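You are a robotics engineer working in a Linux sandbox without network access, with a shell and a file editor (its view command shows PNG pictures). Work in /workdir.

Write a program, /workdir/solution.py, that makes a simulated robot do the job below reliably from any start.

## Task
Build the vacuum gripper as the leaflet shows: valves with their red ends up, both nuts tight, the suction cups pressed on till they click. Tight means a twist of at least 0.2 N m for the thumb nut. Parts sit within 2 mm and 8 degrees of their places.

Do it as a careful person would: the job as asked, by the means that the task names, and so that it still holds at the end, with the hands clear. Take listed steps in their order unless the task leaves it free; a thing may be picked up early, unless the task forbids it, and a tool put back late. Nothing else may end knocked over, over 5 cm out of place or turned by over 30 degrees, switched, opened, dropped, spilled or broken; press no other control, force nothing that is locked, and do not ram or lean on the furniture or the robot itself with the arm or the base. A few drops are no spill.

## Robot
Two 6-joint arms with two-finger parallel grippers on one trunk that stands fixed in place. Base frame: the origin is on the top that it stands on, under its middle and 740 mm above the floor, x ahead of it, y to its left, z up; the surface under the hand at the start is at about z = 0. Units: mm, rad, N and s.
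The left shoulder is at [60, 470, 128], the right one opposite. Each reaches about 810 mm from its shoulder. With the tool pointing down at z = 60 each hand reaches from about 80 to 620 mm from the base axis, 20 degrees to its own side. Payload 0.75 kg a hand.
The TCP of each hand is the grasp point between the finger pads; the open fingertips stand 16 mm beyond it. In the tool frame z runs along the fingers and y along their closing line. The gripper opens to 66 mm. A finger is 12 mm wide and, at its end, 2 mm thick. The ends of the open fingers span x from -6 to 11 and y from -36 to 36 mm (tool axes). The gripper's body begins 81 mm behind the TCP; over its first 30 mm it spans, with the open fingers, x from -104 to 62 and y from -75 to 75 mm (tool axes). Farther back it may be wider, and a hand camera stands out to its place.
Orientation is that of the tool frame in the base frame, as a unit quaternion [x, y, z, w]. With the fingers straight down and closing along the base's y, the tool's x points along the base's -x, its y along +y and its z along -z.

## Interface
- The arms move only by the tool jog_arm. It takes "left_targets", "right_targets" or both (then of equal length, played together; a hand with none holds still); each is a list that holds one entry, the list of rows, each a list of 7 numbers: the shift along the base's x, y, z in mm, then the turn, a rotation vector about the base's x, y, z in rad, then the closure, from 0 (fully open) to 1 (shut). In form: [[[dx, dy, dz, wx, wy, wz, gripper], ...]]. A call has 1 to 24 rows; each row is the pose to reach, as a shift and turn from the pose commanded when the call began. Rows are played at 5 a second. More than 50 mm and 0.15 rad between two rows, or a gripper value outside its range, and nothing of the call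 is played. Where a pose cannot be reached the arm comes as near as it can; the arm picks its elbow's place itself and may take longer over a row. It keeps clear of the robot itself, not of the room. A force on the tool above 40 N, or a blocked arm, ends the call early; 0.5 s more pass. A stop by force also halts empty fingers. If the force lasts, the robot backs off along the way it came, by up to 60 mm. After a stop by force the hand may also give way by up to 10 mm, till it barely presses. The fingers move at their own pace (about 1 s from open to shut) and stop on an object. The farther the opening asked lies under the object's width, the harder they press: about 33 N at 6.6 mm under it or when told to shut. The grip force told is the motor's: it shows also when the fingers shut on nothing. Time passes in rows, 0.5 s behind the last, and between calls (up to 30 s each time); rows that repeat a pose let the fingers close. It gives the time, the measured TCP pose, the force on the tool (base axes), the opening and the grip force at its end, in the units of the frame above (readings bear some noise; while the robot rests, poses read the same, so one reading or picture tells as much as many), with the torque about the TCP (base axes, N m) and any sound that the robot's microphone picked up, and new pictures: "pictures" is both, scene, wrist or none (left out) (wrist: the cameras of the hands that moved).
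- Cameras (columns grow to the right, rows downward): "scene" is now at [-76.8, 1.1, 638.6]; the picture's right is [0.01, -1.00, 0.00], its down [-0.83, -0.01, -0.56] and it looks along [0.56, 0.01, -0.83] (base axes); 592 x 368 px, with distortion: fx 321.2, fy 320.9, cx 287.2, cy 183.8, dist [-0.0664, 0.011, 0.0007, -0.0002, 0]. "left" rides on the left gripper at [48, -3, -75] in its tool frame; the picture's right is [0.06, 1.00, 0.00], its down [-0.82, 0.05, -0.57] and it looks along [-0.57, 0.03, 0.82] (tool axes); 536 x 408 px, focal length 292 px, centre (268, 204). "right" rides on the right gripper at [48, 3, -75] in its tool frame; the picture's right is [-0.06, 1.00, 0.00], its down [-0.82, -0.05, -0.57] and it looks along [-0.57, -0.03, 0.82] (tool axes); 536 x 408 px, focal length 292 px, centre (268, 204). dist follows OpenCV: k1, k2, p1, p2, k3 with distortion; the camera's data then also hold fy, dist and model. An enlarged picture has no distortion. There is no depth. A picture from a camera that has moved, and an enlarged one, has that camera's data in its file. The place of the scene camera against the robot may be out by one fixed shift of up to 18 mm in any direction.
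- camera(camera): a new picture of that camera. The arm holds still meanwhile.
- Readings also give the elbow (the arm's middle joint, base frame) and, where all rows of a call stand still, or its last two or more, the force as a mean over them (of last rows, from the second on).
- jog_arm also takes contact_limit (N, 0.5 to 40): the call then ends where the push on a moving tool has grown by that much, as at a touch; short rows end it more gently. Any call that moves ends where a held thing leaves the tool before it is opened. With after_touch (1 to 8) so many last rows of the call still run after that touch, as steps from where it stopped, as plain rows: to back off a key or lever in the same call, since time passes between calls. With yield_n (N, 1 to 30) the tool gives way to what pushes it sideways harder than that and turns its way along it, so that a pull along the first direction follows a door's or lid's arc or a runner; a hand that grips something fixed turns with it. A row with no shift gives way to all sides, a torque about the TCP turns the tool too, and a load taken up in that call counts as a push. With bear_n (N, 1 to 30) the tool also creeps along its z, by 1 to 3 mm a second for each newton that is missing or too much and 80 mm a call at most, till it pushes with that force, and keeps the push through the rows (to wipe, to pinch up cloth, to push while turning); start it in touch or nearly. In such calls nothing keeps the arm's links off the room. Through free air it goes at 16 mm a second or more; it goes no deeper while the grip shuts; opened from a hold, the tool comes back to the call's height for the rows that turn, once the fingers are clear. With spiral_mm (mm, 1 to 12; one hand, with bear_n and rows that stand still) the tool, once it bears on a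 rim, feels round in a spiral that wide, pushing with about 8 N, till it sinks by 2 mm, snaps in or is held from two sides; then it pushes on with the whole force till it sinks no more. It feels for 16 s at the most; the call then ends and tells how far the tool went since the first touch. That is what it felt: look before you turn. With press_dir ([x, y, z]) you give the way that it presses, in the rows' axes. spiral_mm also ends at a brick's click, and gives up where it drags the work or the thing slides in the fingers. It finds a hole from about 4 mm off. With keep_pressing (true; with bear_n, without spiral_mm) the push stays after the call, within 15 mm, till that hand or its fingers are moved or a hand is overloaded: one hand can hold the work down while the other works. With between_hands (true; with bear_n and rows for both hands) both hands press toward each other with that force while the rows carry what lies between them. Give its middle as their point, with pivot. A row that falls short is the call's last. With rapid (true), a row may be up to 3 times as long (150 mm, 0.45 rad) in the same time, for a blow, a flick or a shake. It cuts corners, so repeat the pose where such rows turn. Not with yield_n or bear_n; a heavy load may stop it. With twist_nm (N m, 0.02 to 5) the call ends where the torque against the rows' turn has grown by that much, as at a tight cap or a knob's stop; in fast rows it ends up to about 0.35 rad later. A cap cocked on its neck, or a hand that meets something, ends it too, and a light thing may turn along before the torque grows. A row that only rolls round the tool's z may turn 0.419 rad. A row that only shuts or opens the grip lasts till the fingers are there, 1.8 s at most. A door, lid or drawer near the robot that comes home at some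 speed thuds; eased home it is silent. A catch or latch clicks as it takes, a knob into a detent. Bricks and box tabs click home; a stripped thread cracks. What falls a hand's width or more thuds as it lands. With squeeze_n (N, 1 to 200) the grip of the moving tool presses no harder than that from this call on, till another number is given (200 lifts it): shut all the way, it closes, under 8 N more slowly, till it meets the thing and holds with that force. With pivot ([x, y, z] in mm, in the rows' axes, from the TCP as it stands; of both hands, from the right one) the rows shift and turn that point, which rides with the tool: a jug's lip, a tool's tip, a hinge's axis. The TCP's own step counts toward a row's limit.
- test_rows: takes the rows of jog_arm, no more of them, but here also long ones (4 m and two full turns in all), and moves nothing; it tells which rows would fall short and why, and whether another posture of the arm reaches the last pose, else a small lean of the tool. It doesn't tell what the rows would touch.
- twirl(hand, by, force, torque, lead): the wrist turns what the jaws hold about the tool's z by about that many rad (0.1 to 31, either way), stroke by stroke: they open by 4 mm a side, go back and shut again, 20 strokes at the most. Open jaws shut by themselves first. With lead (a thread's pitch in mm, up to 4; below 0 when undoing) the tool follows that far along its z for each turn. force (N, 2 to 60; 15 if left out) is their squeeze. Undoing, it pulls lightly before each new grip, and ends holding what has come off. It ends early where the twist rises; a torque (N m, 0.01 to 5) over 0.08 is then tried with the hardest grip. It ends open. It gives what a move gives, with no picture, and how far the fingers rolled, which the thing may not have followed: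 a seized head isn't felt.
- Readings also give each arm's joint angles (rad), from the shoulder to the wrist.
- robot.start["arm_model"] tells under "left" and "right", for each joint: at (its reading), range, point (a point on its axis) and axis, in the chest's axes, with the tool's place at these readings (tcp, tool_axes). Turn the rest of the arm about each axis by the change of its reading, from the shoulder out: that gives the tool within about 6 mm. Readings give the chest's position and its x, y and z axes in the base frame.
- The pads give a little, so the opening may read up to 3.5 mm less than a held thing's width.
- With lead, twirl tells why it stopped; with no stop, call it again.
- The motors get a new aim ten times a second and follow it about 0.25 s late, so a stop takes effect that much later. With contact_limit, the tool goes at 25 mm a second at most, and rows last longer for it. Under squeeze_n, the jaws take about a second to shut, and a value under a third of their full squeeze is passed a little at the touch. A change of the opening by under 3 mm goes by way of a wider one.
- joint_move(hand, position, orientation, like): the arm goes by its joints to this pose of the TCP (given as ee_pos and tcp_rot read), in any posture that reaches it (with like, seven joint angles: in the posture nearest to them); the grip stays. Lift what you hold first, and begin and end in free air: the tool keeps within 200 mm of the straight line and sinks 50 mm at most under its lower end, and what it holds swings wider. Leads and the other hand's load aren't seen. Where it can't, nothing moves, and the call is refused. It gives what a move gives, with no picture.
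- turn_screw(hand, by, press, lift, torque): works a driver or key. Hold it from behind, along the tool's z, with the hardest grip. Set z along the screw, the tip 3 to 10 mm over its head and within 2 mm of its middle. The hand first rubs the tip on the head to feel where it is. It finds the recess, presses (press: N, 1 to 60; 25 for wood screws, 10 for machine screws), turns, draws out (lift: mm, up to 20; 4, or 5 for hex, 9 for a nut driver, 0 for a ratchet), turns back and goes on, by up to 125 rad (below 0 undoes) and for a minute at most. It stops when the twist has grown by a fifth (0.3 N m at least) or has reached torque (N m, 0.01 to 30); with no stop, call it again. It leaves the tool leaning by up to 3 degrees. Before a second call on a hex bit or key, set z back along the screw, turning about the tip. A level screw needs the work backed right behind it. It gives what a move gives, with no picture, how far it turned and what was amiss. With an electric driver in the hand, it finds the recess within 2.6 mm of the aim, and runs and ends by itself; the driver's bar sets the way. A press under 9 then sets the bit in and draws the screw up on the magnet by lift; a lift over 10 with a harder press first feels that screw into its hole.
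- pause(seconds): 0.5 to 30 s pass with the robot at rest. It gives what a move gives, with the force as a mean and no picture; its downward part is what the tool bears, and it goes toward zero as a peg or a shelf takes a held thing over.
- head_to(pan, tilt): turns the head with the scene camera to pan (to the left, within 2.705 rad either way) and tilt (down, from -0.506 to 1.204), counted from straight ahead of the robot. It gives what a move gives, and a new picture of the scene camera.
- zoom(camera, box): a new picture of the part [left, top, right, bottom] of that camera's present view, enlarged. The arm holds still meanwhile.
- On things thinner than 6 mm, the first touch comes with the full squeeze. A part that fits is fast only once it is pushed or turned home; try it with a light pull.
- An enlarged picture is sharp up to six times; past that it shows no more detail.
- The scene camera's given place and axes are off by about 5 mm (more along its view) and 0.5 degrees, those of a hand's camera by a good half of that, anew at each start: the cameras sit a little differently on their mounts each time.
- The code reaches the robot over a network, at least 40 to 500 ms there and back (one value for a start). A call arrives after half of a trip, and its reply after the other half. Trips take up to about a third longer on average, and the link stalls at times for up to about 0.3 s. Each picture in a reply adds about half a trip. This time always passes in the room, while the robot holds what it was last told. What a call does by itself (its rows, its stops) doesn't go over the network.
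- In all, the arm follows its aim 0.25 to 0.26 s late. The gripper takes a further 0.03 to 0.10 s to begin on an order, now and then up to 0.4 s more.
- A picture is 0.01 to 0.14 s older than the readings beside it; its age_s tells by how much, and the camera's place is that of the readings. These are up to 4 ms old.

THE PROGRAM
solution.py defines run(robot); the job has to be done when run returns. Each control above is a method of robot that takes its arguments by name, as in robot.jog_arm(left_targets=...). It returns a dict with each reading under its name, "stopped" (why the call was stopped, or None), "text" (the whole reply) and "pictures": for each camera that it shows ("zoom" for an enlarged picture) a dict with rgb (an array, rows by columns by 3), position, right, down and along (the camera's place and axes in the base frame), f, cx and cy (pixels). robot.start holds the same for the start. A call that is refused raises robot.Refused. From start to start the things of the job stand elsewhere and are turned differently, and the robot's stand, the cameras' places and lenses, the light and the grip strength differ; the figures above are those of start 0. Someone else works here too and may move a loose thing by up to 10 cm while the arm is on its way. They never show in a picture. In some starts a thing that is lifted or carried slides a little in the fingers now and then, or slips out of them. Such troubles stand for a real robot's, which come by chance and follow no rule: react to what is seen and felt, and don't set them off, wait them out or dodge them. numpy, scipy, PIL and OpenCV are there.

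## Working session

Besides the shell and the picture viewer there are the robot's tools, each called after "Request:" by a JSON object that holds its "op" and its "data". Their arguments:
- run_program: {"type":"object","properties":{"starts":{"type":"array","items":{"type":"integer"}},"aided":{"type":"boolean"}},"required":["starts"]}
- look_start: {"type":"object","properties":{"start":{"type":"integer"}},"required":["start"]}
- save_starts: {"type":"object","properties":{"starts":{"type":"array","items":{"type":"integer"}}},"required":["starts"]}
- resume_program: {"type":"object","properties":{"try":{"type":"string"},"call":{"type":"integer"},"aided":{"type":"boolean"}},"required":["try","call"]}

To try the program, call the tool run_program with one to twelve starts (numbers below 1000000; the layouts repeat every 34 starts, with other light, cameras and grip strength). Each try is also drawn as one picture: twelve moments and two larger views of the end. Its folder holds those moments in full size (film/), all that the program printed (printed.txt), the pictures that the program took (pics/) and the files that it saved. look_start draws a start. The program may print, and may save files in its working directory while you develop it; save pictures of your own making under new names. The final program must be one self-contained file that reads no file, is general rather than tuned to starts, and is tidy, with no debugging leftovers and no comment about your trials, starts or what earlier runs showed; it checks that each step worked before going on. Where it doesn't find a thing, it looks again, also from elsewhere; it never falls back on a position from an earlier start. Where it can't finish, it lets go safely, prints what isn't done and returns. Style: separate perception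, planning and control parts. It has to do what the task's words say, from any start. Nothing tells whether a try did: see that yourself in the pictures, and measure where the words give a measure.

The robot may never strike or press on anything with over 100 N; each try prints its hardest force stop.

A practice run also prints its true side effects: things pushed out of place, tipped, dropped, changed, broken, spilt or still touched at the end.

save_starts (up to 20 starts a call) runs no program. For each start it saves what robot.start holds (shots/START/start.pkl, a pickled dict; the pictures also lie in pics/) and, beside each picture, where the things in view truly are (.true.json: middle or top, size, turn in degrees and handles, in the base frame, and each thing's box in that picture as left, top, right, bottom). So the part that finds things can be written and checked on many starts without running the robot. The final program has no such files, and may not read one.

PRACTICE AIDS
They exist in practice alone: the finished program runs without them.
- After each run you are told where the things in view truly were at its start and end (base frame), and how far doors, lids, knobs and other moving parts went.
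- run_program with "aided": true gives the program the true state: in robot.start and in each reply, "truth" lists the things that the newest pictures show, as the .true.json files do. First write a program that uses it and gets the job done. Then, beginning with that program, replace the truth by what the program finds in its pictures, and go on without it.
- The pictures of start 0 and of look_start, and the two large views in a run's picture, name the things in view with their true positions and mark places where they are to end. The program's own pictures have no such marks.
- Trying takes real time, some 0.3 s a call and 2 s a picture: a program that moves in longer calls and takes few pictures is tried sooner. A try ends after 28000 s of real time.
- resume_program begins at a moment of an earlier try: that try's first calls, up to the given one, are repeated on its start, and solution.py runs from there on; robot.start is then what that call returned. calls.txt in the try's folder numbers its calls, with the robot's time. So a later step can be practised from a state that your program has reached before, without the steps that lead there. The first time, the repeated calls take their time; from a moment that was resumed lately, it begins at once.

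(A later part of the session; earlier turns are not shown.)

```bash
cd /workdir && ls && wc -l src/*.py tools/*.py && cat build.sh && cat exp.py
```

```text
__pycache__
build.sh
exp.py
lab.py
pics
runs
shots
solution.py
src
start0
tools
v
   210 src/a_geometry.py
   107 src/b1_robot.py
   130 src/b2_parts.py
   111 src/b3_layout.py
   172 src/c1_vision.py
   402 src/c2_finding.py
    91 src/c3_calibration.py
   319 src/d_planning.py
   390 src/e_control.py
   286 src/f_job.py
    20 tools/d1.py
    31 tools/d2.py
    41 tools/d3.py
    18 tools/dev.py
    37 tools/dims.py
    35 tools/dims2.py
    83 tools/exp_gasket_plate.py
    53 tools/exp_lib.py
    50 tools/geo.py
    72 tools/harness.py
    22 tools/kin.py
    17 tools/mont.py
    36 tools/plan_all.py
    11 tools/surv.py
    22 tools/t1.py
    69 tools/t2.py
    11 tools/t3.py
    62 tools/t4.py
    43 tools/t5.py
  2951 total
#!/bin/bash
# dev build: src + harness + lib + exp.py
cd /workdir; cat src/*.py tools/harness.py ${1:-exp.py} > solution.py; python -m py_compile solution.py


def run(robot):
    job = Assembler(Counting(robot))
    job.run()
    trace("END", job.undone(), "cpu", time.process_time())
```

```bash
cd /workdir && cat src/a_geometry.py src/b1_robot.py src/b2_parts.py src/b3_layout.py
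```

```text
"""Builds the vacuum gripper of the leaflet with two arms.

The file has four parts: geometry and part models, perception, planning and control.
Lengths are in mm and angles in rad; a pose is a 4 x 4 matrix.
"""
import copy
import itertools
from dataclasses import dataclass
from functools import cached_property, partial

import cv2
import numpy as np
from scipy.optimize import least_squares, linear_sum_assignment
from scipy.spatial import ConvexHull
from scipy.spatial.transform import Rotation

cv2.setNumThreads(1)

# ======================================================================================
# Geometry
# ======================================================================================

UP = np.array([0.0, 0.0, 1.0])


def pose_of(position=(0, 0, 0), turn=(0, 0, 0)):
    """Pose from a position and either a rotation vector or a rotation matrix."""
    turn = np.asarray(turn, float)
    pose = np.eye(4)
    pose[:3, :3] = turn if turn.ndim == 2 else cv2.Rodrigues(turn)[0]
    pose[:3, 3] = position
    return pose


def about_z(angle):
    c, s = np.cos(angle), np.sin(angle)
    return np.array([[c, -s, 0], [s, c, 0], [0, 0, 1]])


def about_y(angle):
    c, s = np.cos(angle), np.sin(angle)
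    return np.array([[c, 0, s], [0, 1, 0], [-s, 0, c]])


def upright(x, y, z=0.0, yaw=0.0):
    return pose_of((x, y, z), (0, 0, yaw))


def inverse(pose):
    return pose_of(-pose[:3, 3] @ pose[:3, :3], pose[:3, :3].T)


def carry(pose, points):
    return np.asarray(points, float) @ pose[:3, :3].T + pose[:3, 3]


def shifted(pose, shift):
    return pose_of(shift) @ pose


def turn_about(point, turn):
    return pose_of(point, turn) @ pose_of(-np.asarray(point, float))


def turn_vector(matrix):
    return Rotation.from_matrix(matrix[:3, :3]).as_rotvec()


def difference(pose, origin):
    """Shift and turn, in the common frame, that lead from origin to pose."""
    return np.r_[pose[:3, 3] - origin[:3, 3], turn_vector(pose[:3, :3] @ origin[:3, :3].T)]


def yaw_of(pose):
    return float(np.arctan2(pose[1, 0], pose[0, 0]))


def lean_of(pose):
    return float(np.arccos(np.clip(pose[2, 2], -1, 1)))


def levelled(pose, z=0.0):
    return upright(pose[0, 3], pose[1, 3], z, yaw_of(pose))


def between(start, end, share):
    change = share * difference(end, start)
    return pose_of(start[:3, 3] + change[:3], pose_of(turn=change[3:])[:3, :3] @ start[:3, :3])


def wrap(angle, period=2 * np.pi):
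    return (angle + period / 2) % period - period / 2


def unit(vectors):
    return vectors / np.maximum(np.linalg.norm(vectors, axis=-1, keepdims=True), 1e-9)


def length(vector):
    return float(np.linalg.norm(vector))


def ring(x, y, z, radius, count=32):
    angle = np.arange(count) * 2 * np.pi / count
    return np.c_[x + radius * np.cos(angle), y + radius * np.sin(angle), np.full(count, z)]


def rectangle(x, y, z, width, depth):
    corners = ((-1, -1), (1, -1), (1, 1), (-1, 1))
    return np.array([(x + i * width / 2, y + j * depth / 2, z) for i, j in corners])


def block(x, y, width, depth, low, high):
    return np.r_[rectangle(x, y, low, width, depth), rectangle(x, y, high, width, depth)]


def turned(profile, x=0.0, y=0.0, count=32):
    """Corners of a convex body of revolution with the given (radius, height) profile."""
    return np.concatenate([ring(x, y, z, radius, count) for radius, z in profile])


def ahead_of(corners, z):
    """Corners of the piece of a convex body that lies beyond z."""
    front, back = corners[corners[:, 2] > z], corners[corners[:, 2] <= z, None]
    cuts = back + (front - back) * (z - back[..., 2:]) / (front - back)[..., 2:]
    return np.r_[front, cuts.reshape(-1, 3)]


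def along_loop(corners, spacing):
    """Evenly spaced points on a closed polygon, and the polygon's direction at each."""
    sides = np.roll(corners, -1, axis=0) - corners
    ends = np.cumsum(np.linalg.norm(sides, axis=1))
    count = max(12, int(ends[-1] / spacing))
    way = (np.arange(count) + 0.5) * ends[-1] / count
    side = np.searchsorted(ends, way)
    direction = unit(sides[side])
    return corners[side] + sides[side] - direction * (ends[side] - way)[:, None], direction


class Solid:
    """A convex body, given by its corners."""

    def __init__(self, corners):
        self.corners = np.asarray(corners, float)
        self.middle = self.corners.mean(axis=0)
        self.radius = np.linalg.norm(self.corners - self.middle, axis=1).max()

    @cached_property
    def planes(self):
        return np.unique(ConvexHull(self.corners).equations.round(4), axis=0)

    def distance(self, points):
        """Signed distance of the points from the body; a little short beside its edges."""
        return (points @ self.planes[:, :3].T + self.planes[:, 3]).max(axis=1)

    def hides(self, points, eye, margin):
        """Which points the body, grown by the margin, hides from the eye."""
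        sight = unit(points - eye)
        hidden = np.linalg.norm(np.cross(sight, self.middle - eye), axis=1) < self.radius + 1
        start = points[hidden] @ self.planes[:, :3].T + self.planes[:, 3] - margin
        rate = (eye - points[hidden]) @ self.planes[:, :3].T
        crossing = -start / np.where(abs(rate) < 1e-9, 1e-9, rate)
        enter = np.where(rate < -1e-9, crossing, 0).max(axis=1)
        leave = np.where(rate < -1e-9, 1, crossing).min(axis=1)
        hidden[hidden] = np.maximum(enter, 0) < np.minimum(leave, 1)
        return hidden


class Shape:
    """A body as a camera sees it.

    Its contour is the joint outline of the convex `solids` and the closed edges in `loops`.
    The convex `bulk` gives no contour, but hides what lies behind it. `holes` are the edges
    of dark holes that show from above.
    """

    def __init__(self, solids=(), loops=(), bulk=(), holes=(), spacing=1.0):
        self.outlined = [Solid(corners) for corners in solids]
        self.solids = self.outlined + [Solid(corners) for corners in bulk]
        self.spacing = spacing
        self.edges = [along_loop(loop, spacing) for loop in loops]
        self.holes = [along_loop(loop, spacing) for loop in holes]
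        self.corners = np.concatenate([solid.corners for solid in self.solids])

    def distance(self, points):
        return np.min([solid.distance(points) for solid in self.solids], axis=0)

    def contour(self, view):
        """Points and directions of the contour, if the body has the pose `view` in the
        camera's frame. An outline runs clockwise in the picture."""
        eye = inverse(view)[:3, 3]
        pieces = self.edges + [self._outline(solid, view, eye) for solid in self.outlined]
        points, tangents = (np.concatenate(column) for column in zip(*pieces))
        seen = carry(view, points)[:, 2] > 10
        for solid in self.solids:
            seen &= ~solid.hides(points, eye, -0.3)
        pieces = [(points[seen], tangents[seen])]
        pieces += [hole for hole in self.holes if unit(eye - hole[0][0])[2] > 0.5]
        return tuple(np.concatenate(column) for column in zip(*pieces))

    def _outline(self, solid, view, eye):
        local = carry(view, solid.corners)
        flat = (1000 * local[:, :2] / np.maximum(local[:, 2:], 1)).astype(np.float32)
        hull = cv2.convexHull(flat, returnPoints=False)[:, 0]
        points, tangents = along_loop(solid.corners[hull], self.spacing)
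        free = np.ones(len(points), bool)
        for other in self.outlined:
            if other is not solid and length(other.middle - solid.middle) < 25:
                free &= ~other.hides(2 * points - eye, eye, 0.1)
        return points[free], tangents[free]


# ======================================================================================
# Models of the robot and of the parts
# ======================================================================================

JOINTS = [0, 1, 3, 4, 5, 6]


class Kinematics:
    """An arm of waist, shoulder, elbow and a three-axis wrist, as its motors read it.
    With all joints at zero it points straight up; the rolls count anticlockwise."""

    def __init__(self, model, tcp):
        points = np.array(model["point"], float)[JOINTS] + tcp - model["tcp"]
        axes = np.array(model["axis"], float)[JOINTS]
        self.shoulder, elbow, wrist = points[1], points[2], points[4]
        self.upper, self.fore = length(elbow - self.shoulder), length(wrist - elbow)
        self.hand = length(tcp - wrist)
        self.signs = np.sign([axes[0, 2], 1, 1, axes[3] @ (wrist - elbow), 1,
                              axes[5] @ (tcp - wrist)])
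        self.limits = np.sort(np.array(model["range"])[JOINTS] * self.signs[:, None])
        joints = self.from_reading(model["at"])
        upper = about_z(-joints[0]) @ (elbow - self.shoulder)
        self.bend = np.arctan2(upper[0], upper[2]) - joints[1]

    def from_reading(self, reading):
        return np.array(reading, float)[JOINTS] * self.signs

    def links(self, joints):
        """The tool's pose, and each joint's axis and a point on it."""
        waist = about_z(joints[0])
        elbow = self.shoulder + self.upper * waist @ about_y(joints[1] + self.bend)[:, 2]
        forearm = waist @ about_y(joints[1] + joints[2]) @ about_z(joints[3])
        wrist = elbow + self.fore * forearm[:, 2]
        hand = forearm @ about_y(joints[4]) @ about_z(joints[5])
        axes = np.array([UP, waist[:, 1], waist[:, 1], forearm[:, 2], forearm[:, 1], hand[:, 2]])
        points = np.array([self.shoulder, self.shoulder, elbow, wrist, wrist, wrist])
        return pose_of(wrist + self.hand * hand[:, 2], hand), axes, points

    def forward(self, joints):
        return self.links(joints)[0]

    def jacobian(self, joints):
        pose, axes, points = self.links(joints)
        return np.r_[np.cross(axes, pose[:3, 3] - points).T, axes.T]

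    def weight_torques(self, joints):
        """What the arm's own weight puts on each joint, in N m."""
        pose, axes, points = self.links(joints)
        masses = ((0.4 * points[1] + 0.6 * points[2], 0.8, 2),
                  (0.5 * points[2] + 0.5 * points[4], 0.7, 4),
                  (0.5 * points[4] + 0.5 * pose[:3, 3] - 8 * pose[:3, 0], 0.9, 6))
        levers = sum(mass * (place - points) * (np.arange(6) < borne_by)[:, None]
                     for place, mass, borne_by in masses)
        return 9.81e-3 * (axes[:, 1] * levers[:, 0] - axes[:, 0] * levers[:, 1])

    def solve(self, pose):
        """The joints for a pose, with the elbow up and the wrist bent down; None if too far."""
        reach = pose[:3, 3] - self.hand * pose[:3, 2] - self.shoulder
        cosine = (reach @ reach - self.upper ** 2 - self.fore ** 2) / (2 * self.upper * self.fore)
        if abs(cosine) > 1:
            return None
        fold = np.arccos(cosine)
        waist = np.arctan2(reach[1], reach[0])
        rise = np.arctan2(np.hypot(*reach[:2]), reach[2]) - np.arctan2(
            self.fore * np.sin(fold), self.upper + self.fore * cosine)
        rest = (about_z(waist) @ about_y(rise + fold)).T @ pose[:3, :3]
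        return np.array([waist, rise - self.bend, fold + self.bend,
                         np.arctan2(rest[1, 2], rest[0, 2]), np.arccos(np.clip(rest[2, 2], -1, 1)),
                         np.arctan2(rest[2, 1], -rest[2, 0])])


FINGERTIP = 16.0
PAD_MIDDLE = 2.5        # along the tool's x
FULL_OPENING = 66.0


def finger_corners(side, opening, sections):
    """Corners of a finger from (z, x from, x to, inner y, outer y) sections, in tool axes."""
    return np.array([(x, side * (opening / 2 + y), z) for z, *span in sections
                     for x in span[:2] for y in span[2:]])


def finger_ends(opening):
    sections = ((FINGERTIP, -1.7, 8.3, 0, 1.8), (-30, -18.7, 15.3, 4.8, 27.2))
    return [finger_corners(side, opening, sections) for side in (-1, 1)]


def whole_fingers(opening):
    sections = ((FINGERTIP, -1.7, 8.3, 0, 1.8), (-30, -18.7, 15.3, 0, 27.2),
                (-45, -25, 22, 0, 50), (-81, -38, 23, 0, 50))
    return [finger_corners(side, opening, sections) for side in (-1, 1)]


HAND_BODY = (block(-5, 0, 66, 150, -111, -81), block(-66, 0, 76, 50, -111, -81),
             block(-95, 0, 90, 50, -180, -100), block(0, 0, 90, 90, -200, -111),
             block(45, 0, 34, 34, -111, -72))


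def trunk_shape(shoulders):
    """The post that bears the head, and the feet of the arms."""
    bulk = [turned([(49, 0), (49, 45)], count=12), turned([(42, 45), (31, 105)], count=12),
            np.r_[ring(0, 0, 105, 19, 12), ring(-105, 0, 500, 19, 12)]]
    for x, y, _ in shoulders:
        bulk += [turned([(105, 0), (105, 20)], x, y, 8), turned([(70, 0), (70, 170)], x, y, 12)]
    return Shape(bulk=bulk)


# A part's frame has its origin in the middle of its underside. The housing's x points from the
# filter's pocket to the ejector's, and its y to the air fitting.
LENGTH, WIDTH = 240.0, 120.0
RIM_LEVEL, FLOOR_LEVEL, POCKET_LEVEL, STUD_LEVEL = 30.0, 16.0, 6.0, 47.0
GASKET_THICKNESS, PLATE_THICKNESS = 3.0, 6.0
CORNER_PORTS = [(x, y) for x in (-68, 68) for y in (-32, 32)]
MIDDLE_PORTS = [(0, -32), (0, 32)]
PORTS = CORNER_PORTS + MIDDLE_PORTS
STUDS = [(-105, 0), (105, 0)]
FILTER_POCKET, EJECTOR_POCKET = (-38, 0), (38, 0)


def housing_shape():
    loops = [rectangle(0, 0, z, LENGTH, WIDTH) for z in (0, RIM_LEVEL)]
    loops += [rectangle(0, 0, z, 182.2, 104.2) for z in (FLOOR_LEVEL, RIM_LEVEL)]
    loops += [ring(*port, FLOOR_LEVEL, 8.0) for port in PORTS]
    loops += [ring(*FILTER_POCKET, FLOOR_LEVEL, 13.05),
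              rectangle(*EJECTOR_POCKET, FLOOR_LEVEL, 19.3, 33.2)]
    bulk = [block(0, 0, LENGTH, WIDTH, 0, FLOOR_LEVEL), block(38, 70, 16, 20, 6, 24)]
    bulk += [block(x, 0, 28.9, WIDTH, 0, RIM_LEVEL) for x in (-105.55, 105.55)]
    bulk += [block(0, y, LENGTH, 7.9, 0, RIM_LEVEL) for y in (-56.05, 56.05)]
    bulk += [turned([(4, RIM_LEVEL), (4, STUD_LEVEL)], *stud, 12) for stud in STUDS]
    return Shape(loops=loops, bulk=bulk, spacing=3.0)


def gasket_shape():
    top = GASKET_THICKNESS
    loops = [rectangle(0, 0, top, LENGTH, WIDTH)] + [ring(*port, top, 9.0) for port in PORTS]
    loops += [ring(*stud, top, 4.75) for stud in STUDS]
    loops += [rectangle(x, 0, top, 46, 36) for x in (-33, 33)]
    bulk = [block(0, y, LENGTH, 42, 0, top) for y in (-39, 39)]
    bulk += [block(x, 0, width, 36, 0, top) for x, width in ((-88, 64), (0, 20), (88, 64))]
    return Shape(loops=loops, bulk=bulk, spacing=3.0)


def plate_shape():
    top = PLATE_THICKNESS
    solids = [np.r_[block(0, 0, 20.5, 16.5, top, top + 18),
                    block(0, 0, 22, 16.5, top + 0.7, top + 17.3),
                    block(0, 0, 20.5, 18, top + 0.7, top + 17.3)]]
    for ports, base, radius in ((CORNER_PORTS, 9.5, 5.1), (MIDDLE_PORTS, 8.0, 3.5)):
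        hexagon = turned([(base, top), (base, top + 3)], count=6)[:, [1, 0, 2]]
        nipple = [(radius, top + 3), (radius, top + 10.4), (radius - 1.8, top + 12.2)]
        for x, y in ports:
            solids += [hexagon + (x, y, 0), turned(nipple, x, y, 12)]
    loops = [rectangle(0, 0, top, LENGTH, WIDTH)] + [ring(*stud, top, 4.8) for stud in STUDS]
    return Shape(solids, loops, [block(0, 0, LENGTH, WIDTH, 0, top)], spacing=3.0)


def cup_shape(lip, bellows, collar, height, folds, hollow):
    solids = [turned([(collar, height - 10), (lip, height - 1), (lip - 1, height)])]
    solids += [turned([(bellows - 3, z - 2.5), (bellows, z - 0.5), (bellows, z + 0.5),
                       (bellows - 3, z + 2.5)]) for z in folds]
    solids += [turned([(collar, 0), (collar, height - 10)], count=16)]
    return Shape(solids, holes=[ring(0, 0, height - hollow, 2.45)])


def ejector_shape():
    body = np.r_[rectangle(0, 0, 0, 15.4, 29.4), block(0, 0, 18, 32, 1.3, 22)]
    return Shape([body], holes=[ring(0, y, 22, 4.2) for y in (-8.3, 8.3)])


def discs(radius, low, high, ys=(0,)):
    return Shape([turned([(radius, low), (radius, high)], 0, y, 16) for y in ys])


@dataclass(eq=False)
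class Kind:
    """A kind of part, how it looks and how it is held."""
    name: str
    shape: Shape
    height: float
    colour: str = None
    marker: tuple = None        # a colour, and the shape at the top that has it
    tint: tuple = None          # weights of red, green and blue that set it off from the bench
    grain: float = 0.4          # how far its edges stray from the model, in pixels
    widths: tuple = ()          # between the fingers, closing along its x and along its y
    grip_depth: float = 10.0    # how far the fingertips reach below its top
    squeeze: float = 200.0      # N
    lying: float = np.pi / 2    # how far it leans when it lies on its side
    waist: float = None         # the height at which it is taken when it lies
    is_round: bool = True


WARM, COLD, DARK = (0.5, 0, -0.5), (-0.5, 0, 0.5), (-0.33, -0.33, -0.33)
HOUSING = Kind("housing", housing_shape(), RIM_LEVEL, is_round=False)
GASKET = Kind("gasket", gasket_shape(), GASKET_THICKNESS, "green", widths=(20,), grip_depth=9,
              squeeze=15, is_round=False)
PLATE = Kind("cup plate", plate_shape(), 24, "yellow", widths=(22, 18), grip_depth=14,
             is_round=False)
EJECTOR = Kind("ejector", ejector_shape(), 22, "orange", ("dark", discs(4.2, 21.5, 22, (-8.3, 8.3))),
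               WARM, widths=(18, 32), waist=13, is_round=False)
FILTER = Kind("filter", Shape([turned([(11.4, 0), (12.4, 1), (12.4, 20.3), (10.7, 22)])]), 22,
              "pale", ("white", discs(12, 19.5, 22)), (1, 0, -0.8), widths=(24.8,), waist=13)
VALVE = Kind("valve", Shape([turned([(6, 0), (7.4, 1.4), (7.4, 21.6), (7, 22)])],
                            holes=[ring(0, 0, 22, 2.3)]),
             22, "red or olive", ("red", discs(7.4, 18.5, 22)), WARM, widths=(14.8,), waist=13)
NUT = Kind("thumb nut", Shape([turned([(12.5, 8), (13.5, 9), (13.5, 18.5), (12, 20)]),
                               turned([(8.5, 0), (8.5, 8)], count=16)]),
           20, "black", tint=DARK, grain=1.5, widths=(27,), grip_depth=12, waist=14)
LARGE_CUP = Kind("large cup", cup_shape(20.9, 15.9, 10, 36, (15.5, 23.5), 7.5), 36, "blue",
                 tint=COLD, widths=(41.8,), lying=1.3, waist=35)
SMALL_CUP = Kind("small cup", cup_shape(15.8, 12, 8, 32, (15, 21.6), 6), 32, "yellow",
                 tint=WARM, widths=(31.6,), lying=1.33, waist=31)
SMALL_KINDS = (EJECTOR, FILTER, VALVE, NUT, LARGE_CUP, SMALL_CUP)


@dataclass(eq=False)
class Seat:
    """A part's place in the housing's frame. It first meets the assembly `entry` above that."""
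    kind: Kind
    pose: np.ndarray
    entry: float


PLATE_LEVEL = RIM_LEVEL + GASKET_THICKNESS
PLATE_TOP = PLATE_LEVEL + PLATE_THICKNESS

# The seats in the order of the leaflet's steps.
SEATS = [Seat(kind, upright(x, y, z), entry) for kind, places, z, entry in (
    (EJECTOR, [EJECTOR_POCKET], POCKET_LEVEL, FLOOR_LEVEL - POCKET_LEVEL),
    (FILTER, [FILTER_POCKET], POCKET_LEVEL, FLOOR_LEVEL - POCKET_LEVEL),
    (VALVE, PORTS, POCKET_LEVEL, FLOOR_LEVEL - POCKET_LEVEL),
    (GASKET, [(0, 0)], RIM_LEVEL, STUD_LEVEL - RIM_LEVEL),
    (PLATE, [(0, 0)], PLATE_LEVEL, STUD_LEVEL - PLATE_LEVEL),
    (NUT, STUDS, PLATE_TOP, STUD_LEVEL - PLATE_TOP),
    (LARGE_CUP, CORNER_PORTS, PLATE_TOP + 3, 9.0),
    (SMALL_CUP, MIDDLE_PORTS, PLATE_TOP + 3, 9.0)) for x, y in places]


@dataclass(eq=False)
class Part:
    """A part, where it was last seen and how surely."""
    kind: Kind
    pose: np.ndarray
    score: float = 1.0
    seen_closely: bool = False

    @property
    def middle(self):
        return carry(self.pose, (0, 0, self.kind.height / 2))

    @property
    def rest(self):
        lean = lean_of(self.pose)
        return "upright" if lean < 0.7 else "lying" if lean < 2.3 else "upside down"

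    @property
    def is_astray(self):
        """Whether it does anything but stand on the bench."""
        return self.rest != "upright" or self.pose[2, 3] > 5

    def is_near(self, other):
        return self.kind is other.kind and length((self.middle - other.middle)[:2]) < 12


COLLISION = 100.0   # the cost of touching something


class Obstacles:
    """The bodies that a hand has to keep off."""
    ENOUGH = 20.0

    def __init__(self, shapes, parts):
        self.bodies = [(solid, np.eye(4)) for shape in shapes for solid in shape.solids]
        self.bodies += [(solid, inverse(part.pose)) for part in parts
                        for solid in part.kind.shape.solids]
        self.middles = [(solid.middle - to_body[:3, 3]) @ to_body[:3, :3]
                        for solid, to_body in self.bodies]

    def gaps(self, points):
        """How far the points stay from the bench and from each body that is near."""
        gaps = [points[:, 2].min() + 3]
        low, high = points.min(axis=0), points.max(axis=0)
        for (solid, to_body), middle in zip(self.bodies, self.middles):
            reach = solid.radius + self.ENOUGH
            if (middle > low - reach).all() and (middle < high + reach).all():
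                near = points[np.square(points - middle).sum(axis=1) < reach ** 2]
                if len(near):
                    gaps.append(solid.distance(carry(to_body, near)).min())
        return np.minimum(gaps, self.ENOUGH)

    def crowding(self, points):
        gaps = self.gaps(points)
        return float(0.03 * (self.ENOUGH - gaps).sum() + 0.6 * np.maximum(6 - gaps, 0).sum()
                     + COLLISION * (gaps.min() < 0.3))

    def distances(self, points):
        return np.min([solid.distance(carry(to_body, points)) for solid, to_body in self.bodies],
                      axis=0)


class Layout:
    """What is known to be where."""

    def __init__(self, trunk):
        self.trunk = trunk
        self.furniture, self.stands, self.loose = [], [], []
        self.assembly = None    # the housing's pose
        self.filled = []        # the seats that hold their parts

    @property
    def built(self):
        if self.assembly is None:
            return []
        return [Part(HOUSING, self.assembly)] + [Part(seat.kind, self.assembly @ seat.pose)
                                                 for seat in self.filled]

    @property
    def top(self):
        """The uppermost of housing, gasket and plate in the assembly, as a seat."""
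        layers = [seat for seat in self.filled if seat.kind not in SMALL_KINDS]
        return layers[-1] if layers else Seat(HOUSING, np.eye(4), 0.0)

    @property
    def exposed(self):
        """The small parts that show on top of the assembly."""
        seats = itertools.takewhile(lambda seat: seat.kind in SMALL_KINDS, reversed(self.filled))
        return [Part(seat.kind, self.assembly @ seat.pose) for seat in seats]

    def open_seats(self, kind=None):
        return [seat for seat in SEATS if seat not in self.filled and kind in (None, seat.kind)]

    def obstacles(self, but=None):
        stands = self.stands if but is None or but.kind in SMALL_KINDS else []
        return Obstacles([self.trunk] + self.furniture + stands,
                         [part for part in self.loose + self.built if part is not but])

    def levels_under(self, point, kind):
        """The heights at which a part of the kind can rest over a point."""
        column = np.array([(point[0], point[1], z) for z in np.arange(0.5, 50)])
        large = [part for part in self.loose + self.built if part.kind not in SMALL_KINDS]
        inside = Obstacles([self.trunk] + self.stands, large).distances(column) < 0
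        levels = [column[inside, 2].max() + 0.5 if inside.any() else 0.0]
        for seat in self.open_seats(kind):
            place = (self.assembly @ seat.pose)[:3, 3]
            if length(place[:2] - point[:2]) < 5:
                levels += [place[2], place[2] + seat.entry]
        return levels
```

```bash
cd /workdir && cat src/c1_vision.py src/c3_calibration.py
```

```text
# ======================================================================================
# Perception
# ======================================================================================

BENCH_COLOUR = np.float32([115, 138, 156])

# Tests on the logarithms of red over green, blue over green, and brightness over the bench's.
COLOURS = {
    "red": lambda r, b, v: (r > 0.45) & (b > -0.5),
    "red or olive": lambda r, b, v: ((r > 0.3) & (b > -0.5)) | (
        (r > -0.15) & (r < 0.16) & (b < -0.15) & (b > -1.1) & (v < -0.2)),
    "orange": lambda r, b, v: (r > 0.36) & (b < -0.45) & (r < 0.8),
    "yellow": lambda r, b, v: (r < 0.4) & (b < -0.65),
    "green": lambda r, b, v: (r < -0.35) & (b < -0.12),
    "blue": lambda r, b, v: (r < -0.3) & (b > 0.33),
    "wood": lambda r, b, v: (r > 0.12) & (r < 0.4) & (b < -0.2) & (b > -0.65),
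    "pale": lambda r, b, v: (r - b > -0.17) & (r - b < 0.25) & (v > -0.6),
    "white": lambda r, b, v: (r - b > -0.17) & (r - b < 0.25) & (v > 0.03),
    "black": lambda r, b, v: (v < -0.8) & (r - b > -0.26) & (r - b < 0.3) & (abs(r) < 0.3),
    "dark": lambda r, b, v: v < -0.7,
    "bench": lambda r, b, v: (abs(r + 0.19) < 0.11) & (abs(b - 0.13) < 0.1) & (v > -0.6),
}


class Picture:
    """An undistorted picture with its camera's pose as the robot reads it."""

    def __init__(self, data):
        self.rgb = np.asarray(data["rgb"], np.uint8)
        self.f = float(data["f"])
        self.centre = np.array([data["cx"], data["cy"]], float)
        self.size = np.array(self.rgb.shape[1::-1])
        axes = np.array([data["right"], data["down"], data["along"]], float).T
        self.read_pose = pose_of(data["position"], Rotation.from_matrix(axes).as_matrix())
        self.pose = self.read_pose
        self.covered = np.zeros(self.rgb.shape[:2], np.uint8)
        self.smooth = cv2.GaussianBlur(self.rgb.astype(np.float32), (0, 0), 0.9)
        self.shades = self._shades()

    def _shades(self):
        """What the colour tests take, with the camera's cast taken out against the bench."""
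        some = self.smooth[::4, ::4].reshape(-1, 3)
        blueness = some[:, 2] / (some[:, 0] + 1)
        bench = some[(blueness > 1.17) & (blueness < 1.7) & (some[:, 1] > 75)]
        gain = BENCH_COLOUR / np.median(bench, axis=0) if len(bench) > 0.1 * len(some) else 1
        red, green, blue = cv2.split(np.log(self.smooth * np.float32(gain) + 4))
        return red - green, blue - green, np.maximum(np.maximum(red, green), blue) - np.log(160)

    def colour(self, name):
        return COLOURS[name](*self.shades).astype(np.uint8)

    def view_of(self, pose):
        return inverse(self.pose) @ pose

    def cover(self, shape, pose, margin=2):
        """Leaves out of all later searches what the shape hides."""
        self.covered = self.covered | self.mask_of(shape, self.view_of(pose), margin)

    def project(self, local):
        return self.centre + self.f * local[..., :2] / np.maximum(local[..., 2:], 1.0)

    def pixel(self, points):
        return self.project(carry(inverse(self.pose), points))

    def on_level(self, pixels, z):
        """Where the rays through the pixels meet the height z."""
        flat = (np.asarray(pixels, float) - self.centre) / self.f
        rays = np.concatenate([flat, np.ones_like(flat[..., :1])], axis=-1) @ self.pose[:3, :3].T
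        return self.pose[:3, 3] + rays * (z - self.pose[2, 3]) / np.minimum(rays[..., 2:], -0.05)

    def mask_of(self, shape, view, margin=0):
        """The pixels that a shape with the pose `view` in the camera's frame takes up."""
        mask = np.zeros_like(self.covered)
        for solid in shape.solids:
            corners = ahead_of(carry(view, solid.corners), 10.0)
            if not len(corners):
                continue
            hull = cv2.convexHull(self.project(corners).astype(np.int32))
            cv2.fillConvexPoly(mask, hull, 1)
            if margin:
                cv2.polylines(mask, [hull], True, 1, 2 * int(margin))
        return mask

    def shows(self, pixels, border=3):
        inside = ((pixels > border) & (pixels < self.size - border)).all(axis=-1)
        index = pixels.astype(int).clip(0, self.size - 1)
        return inside & (self.covered[index[..., 1], index[..., 0]] == 0)

    def sample(self, image, pixels):
        at = (pixels - 0.5).astype(np.float32)
        return cv2.remap(image, at[..., 0], at[..., 1], cv2.INTER_LINEAR,
                         borderMode=cv2.BORDER_REPLICATE)

    def contrast(self, tint):
        """The picture as one weighted sum of its colours, or whole if no tint is given."""
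        return self.smooth if tint is None else self.smooth @ np.float32(tint)


@dataclass
class Fit:
    """A shape's pose in a camera's frame, and how well the picture bears it out."""
    view: np.ndarray
    matched: int
    visible: int
    information: np.ndarray

    @property
    def share(self):
        return self.matched / max(self.visible, 1)


def projected_contour(picture, shape, view):
    points, tangents = shape.contour(view)
    pixels = picture.project(carry(view, points))
    direction = unit(picture.project(carry(view, points + 0.1 * tangents)) - pixels)
    return points, pixels, np.c_[direction[:, 1], -direction[:, 0]]


def nearest_edges(picture, image, pixels, normals, reach):
    """Offset along each normal to the clearest edge within reach, and its strength.
    In a one-channel image only edges that fall along the normal count."""
    steps = np.arange(-reach - 1, reach + 1.01, 0.5)
    line = pixels[:, None] + steps[:, None] * normals[:, None]
    aside = 1.5 * np.c_[-normals[:, 1], normals[:, 0]][:, None]
    profile = sum(picture.sample(image, line + k * aside) for k in (-1, 0, 1)) / 3
    slope = profile[:, :-2] - profile[:, 2:]
    if slope.ndim == 3:
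        slope = 100 * np.linalg.norm(slope, axis=2) / (np.median(profile.mean(2), 1)[:, None] + 20)
    steps = steps[1:-1]
    peak = (slope[:, 1:-1] >= slope[:, :-2]) & (slope[:, 1:-1] >= slope[:, 2:])
    favour = np.exp(-0.8 * (steps[1:-1] / reach) ** 2)
    best = np.where(peak, slope[:, 1:-1] * favour, -1).argmax(axis=1)
    rows = np.arange(len(best))
    before, at, after = (slope[rows, best + k] for k in range(3))
    fine = np.clip(0.5 * (before - after) / np.minimum(before - 2 * at + after, -1e-6), -1, 1)
    return steps[best + 1] + 0.5 * fine, np.where(peak[rows, best], at, 0)


def fit_shape(picture, shape, view, spread, reach, tint=None, grain=0.4, frame=None):
    """Moves a shape from the pose `view` until its contour lies on the picture's edges, which
    may be `reach` pixels away. `spread` says how far it may shift and turn, along the axes of
    `frame` or else its own."""
    image, prior = picture.contrast(tint), view
    axes = np.eye(3) if frame is None else (inverse(picture.view_of(frame)) @ view)[:3, :3]
    stiffness = np.kron(np.eye(2), axes) / np.array(spread)[:, None]
    stiffness = stiffness.T @ stiffness
    fit = Fit(view, 0, 0, stiffness)
    for span in np.geomspace(reach, 2.0, 8):
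        points, pixels, normals = projected_contour(picture, shape, view)
        shown = picture.shows(pixels)
        if shown.sum() < 8:
            return Fit(view, 0, int(shown.sum()), stiffness)
        points, pixels, normals = points[shown], pixels[shown], normals[shown]
        offsets, strength = nearest_edges(picture, image, pixels, normals, span)
        usable = (strength > 2.0) & picture.shows(pixels + offsets[:, None] * normals)
        local = carry(view, points)
        pull = np.c_[normals, -(normals * local[:, :2]).sum(1) / local[:, 2]] / local[:, 2:]
        pull = picture.f * pull @ view[:3, :3]
        jacobian = np.c_[pull, np.cross(points, pull)]
        away = difference(inverse(prior) @ view, np.eye(4))
        scale = max(span / 4, grain)
        step = np.zeros(6)
        for width in (3 * scale, 2 * scale, scale, scale):
            weight = usable / (1 + ((offsets - jacobian @ step) / width) ** 2) / (3 * scale) ** 2
            information = jacobian.T @ (jacobian * weight[:, None]) + stiffness
            step = np.linalg.solve(information, jacobian.T @ (weight * offsets) - stiffness @ away)
        view = view @ pose_of(step[:3], step[3:])
        matched = usable & (abs(offsets - jacobian @ step) < 2 * grain)
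        fit = Fit(view, int(matched.sum()), len(points), information)
    return fit


class ArmModel:
    """Where the hand and its camera truly are at given joint readings.

    `errors` holds, in units of their likely size, the joints' offsets, their give under the
    arm's weight, and the shift and turn of the camera on its mount.
    """
    LIKELY = np.r_[[0.03] * 6, 0.003, 0.003, 0.02, 0.02, [3.0] * 3, [0.005] * 3]

    def __init__(self, kinematics, read_mount):
        self.kinematics = kinematics
        self.read_mount = read_mount
        self.errors = np.zeros(len(self.LIKELY))
        self.fingers_at = None

    def joint_errors(self, joints):
        errors = self.errors * self.LIKELY
        return errors[:6] + np.r_[0, errors[6:10], 0] * self.kinematics.weight_torques(joints)

    @property
    def mount(self):
        """The camera's pose on the last link."""
        errors = (self.errors * self.LIKELY)[10:]
        return pose_of(self.read_mount[:3, 3] + errors[:3],
                       pose_of(turn=errors[3:])[:3, :3] @ self.read_mount[:3, :3])

    @property
    def finger_shift(self):
        """The grasp point on the last link, as the camera shows it."""
        return np.zeros(3) if self.fingers_at is None else carry(self.mount, self.fingers_at)

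    def last_link(self, joints):
        return self.kinematics.forward(joints + self.joint_errors(joints))

    def camera(self, joints):
        return self.last_link(joints) @ self.mount

    def tool(self, joints):
        return self.last_link(joints) @ pose_of(self.finger_shift)

    def joints_for(self, tool):
        """The readings at which the tool has the given pose; None if it is out of reach."""
        true = self.kinematics.solve(tool @ pose_of(-self.finger_shift))
        return None if true is None else true - self.joint_errors(true - self.joint_errors(true))


def find_fingers(picture, model, opening):
    """Where the grasp point lies in the hand camera's frame; None if the fingers are unclear."""
    view = inverse(model.mount) @ pose_of(model.finger_shift)
    shape = Shape(finger_ends(opening))
    picture = copy.copy(picture)
    picture.covered = np.zeros_like(picture.covered)
    picture.covered[int(picture.project(carry(view, (0, 0, -18)))[1]):] = 1
    spread = np.array([5, 5, 5, 1e-4, 1e-4, 1e-4])
    for reach in (8, 4):
        fit = fit_shape(picture, shape, view, spread, reach, DARK, 0.6)
        view = fit.view
    return view[:3, 3] if fit.share > 0.4 else None


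def whitening(fit, camera):
    """Weights for the shift and turn by which a camera pose misses the one that a fit gives."""
    body = camera @ fit.view
    lever = np.cross(np.eye(3), camera[:3, 3] - body[:3, 3])
    to_camera = np.block([[np.eye(3), lever.T], [np.zeros((3, 3)), np.eye(3)]]) @ np.kron(
        np.eye(2), body[:3, :3])
    scatter = to_camera @ np.linalg.inv(fit.information) @ to_camera.T
    return np.linalg.cholesky(np.linalg.inv(scatter + np.diag([0.4] * 3 + [0.002] * 3) ** 2)).T


def calibrate(models, sightings, housing):
    """Sets the arms' errors from sightings (model, joints, fit) of the housing, and gives the
    housing's pose. `housing` is where the scene camera puts it."""
    weights = [whitening(fit, model.camera(joints)) for model, joints, fit in sightings]

    def housing_at(values):
        return upright(*(housing[:2, 3] + 12 * values[:2]), 0, yaw_of(housing) + 0.02 * values[2])

    def misses(values):
        for model, errors in zip(models, np.split(values[3:], len(models))):
            model.errors = errors
        pose = housing_at(values)
        return np.concatenate([values] + [
            weight @ difference(model.camera(joints), pose @ inverse(fit.view))
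            for (model, joints, fit), weight in zip(sightings, weights)])

    start = np.concatenate([np.zeros(3)] + [model.errors for model in models])
    values = least_squares(misses, start, loss="soft_l1", f_scale=3.0, max_nfev=12).x
    misses(values)
    return housing_at(values)
```

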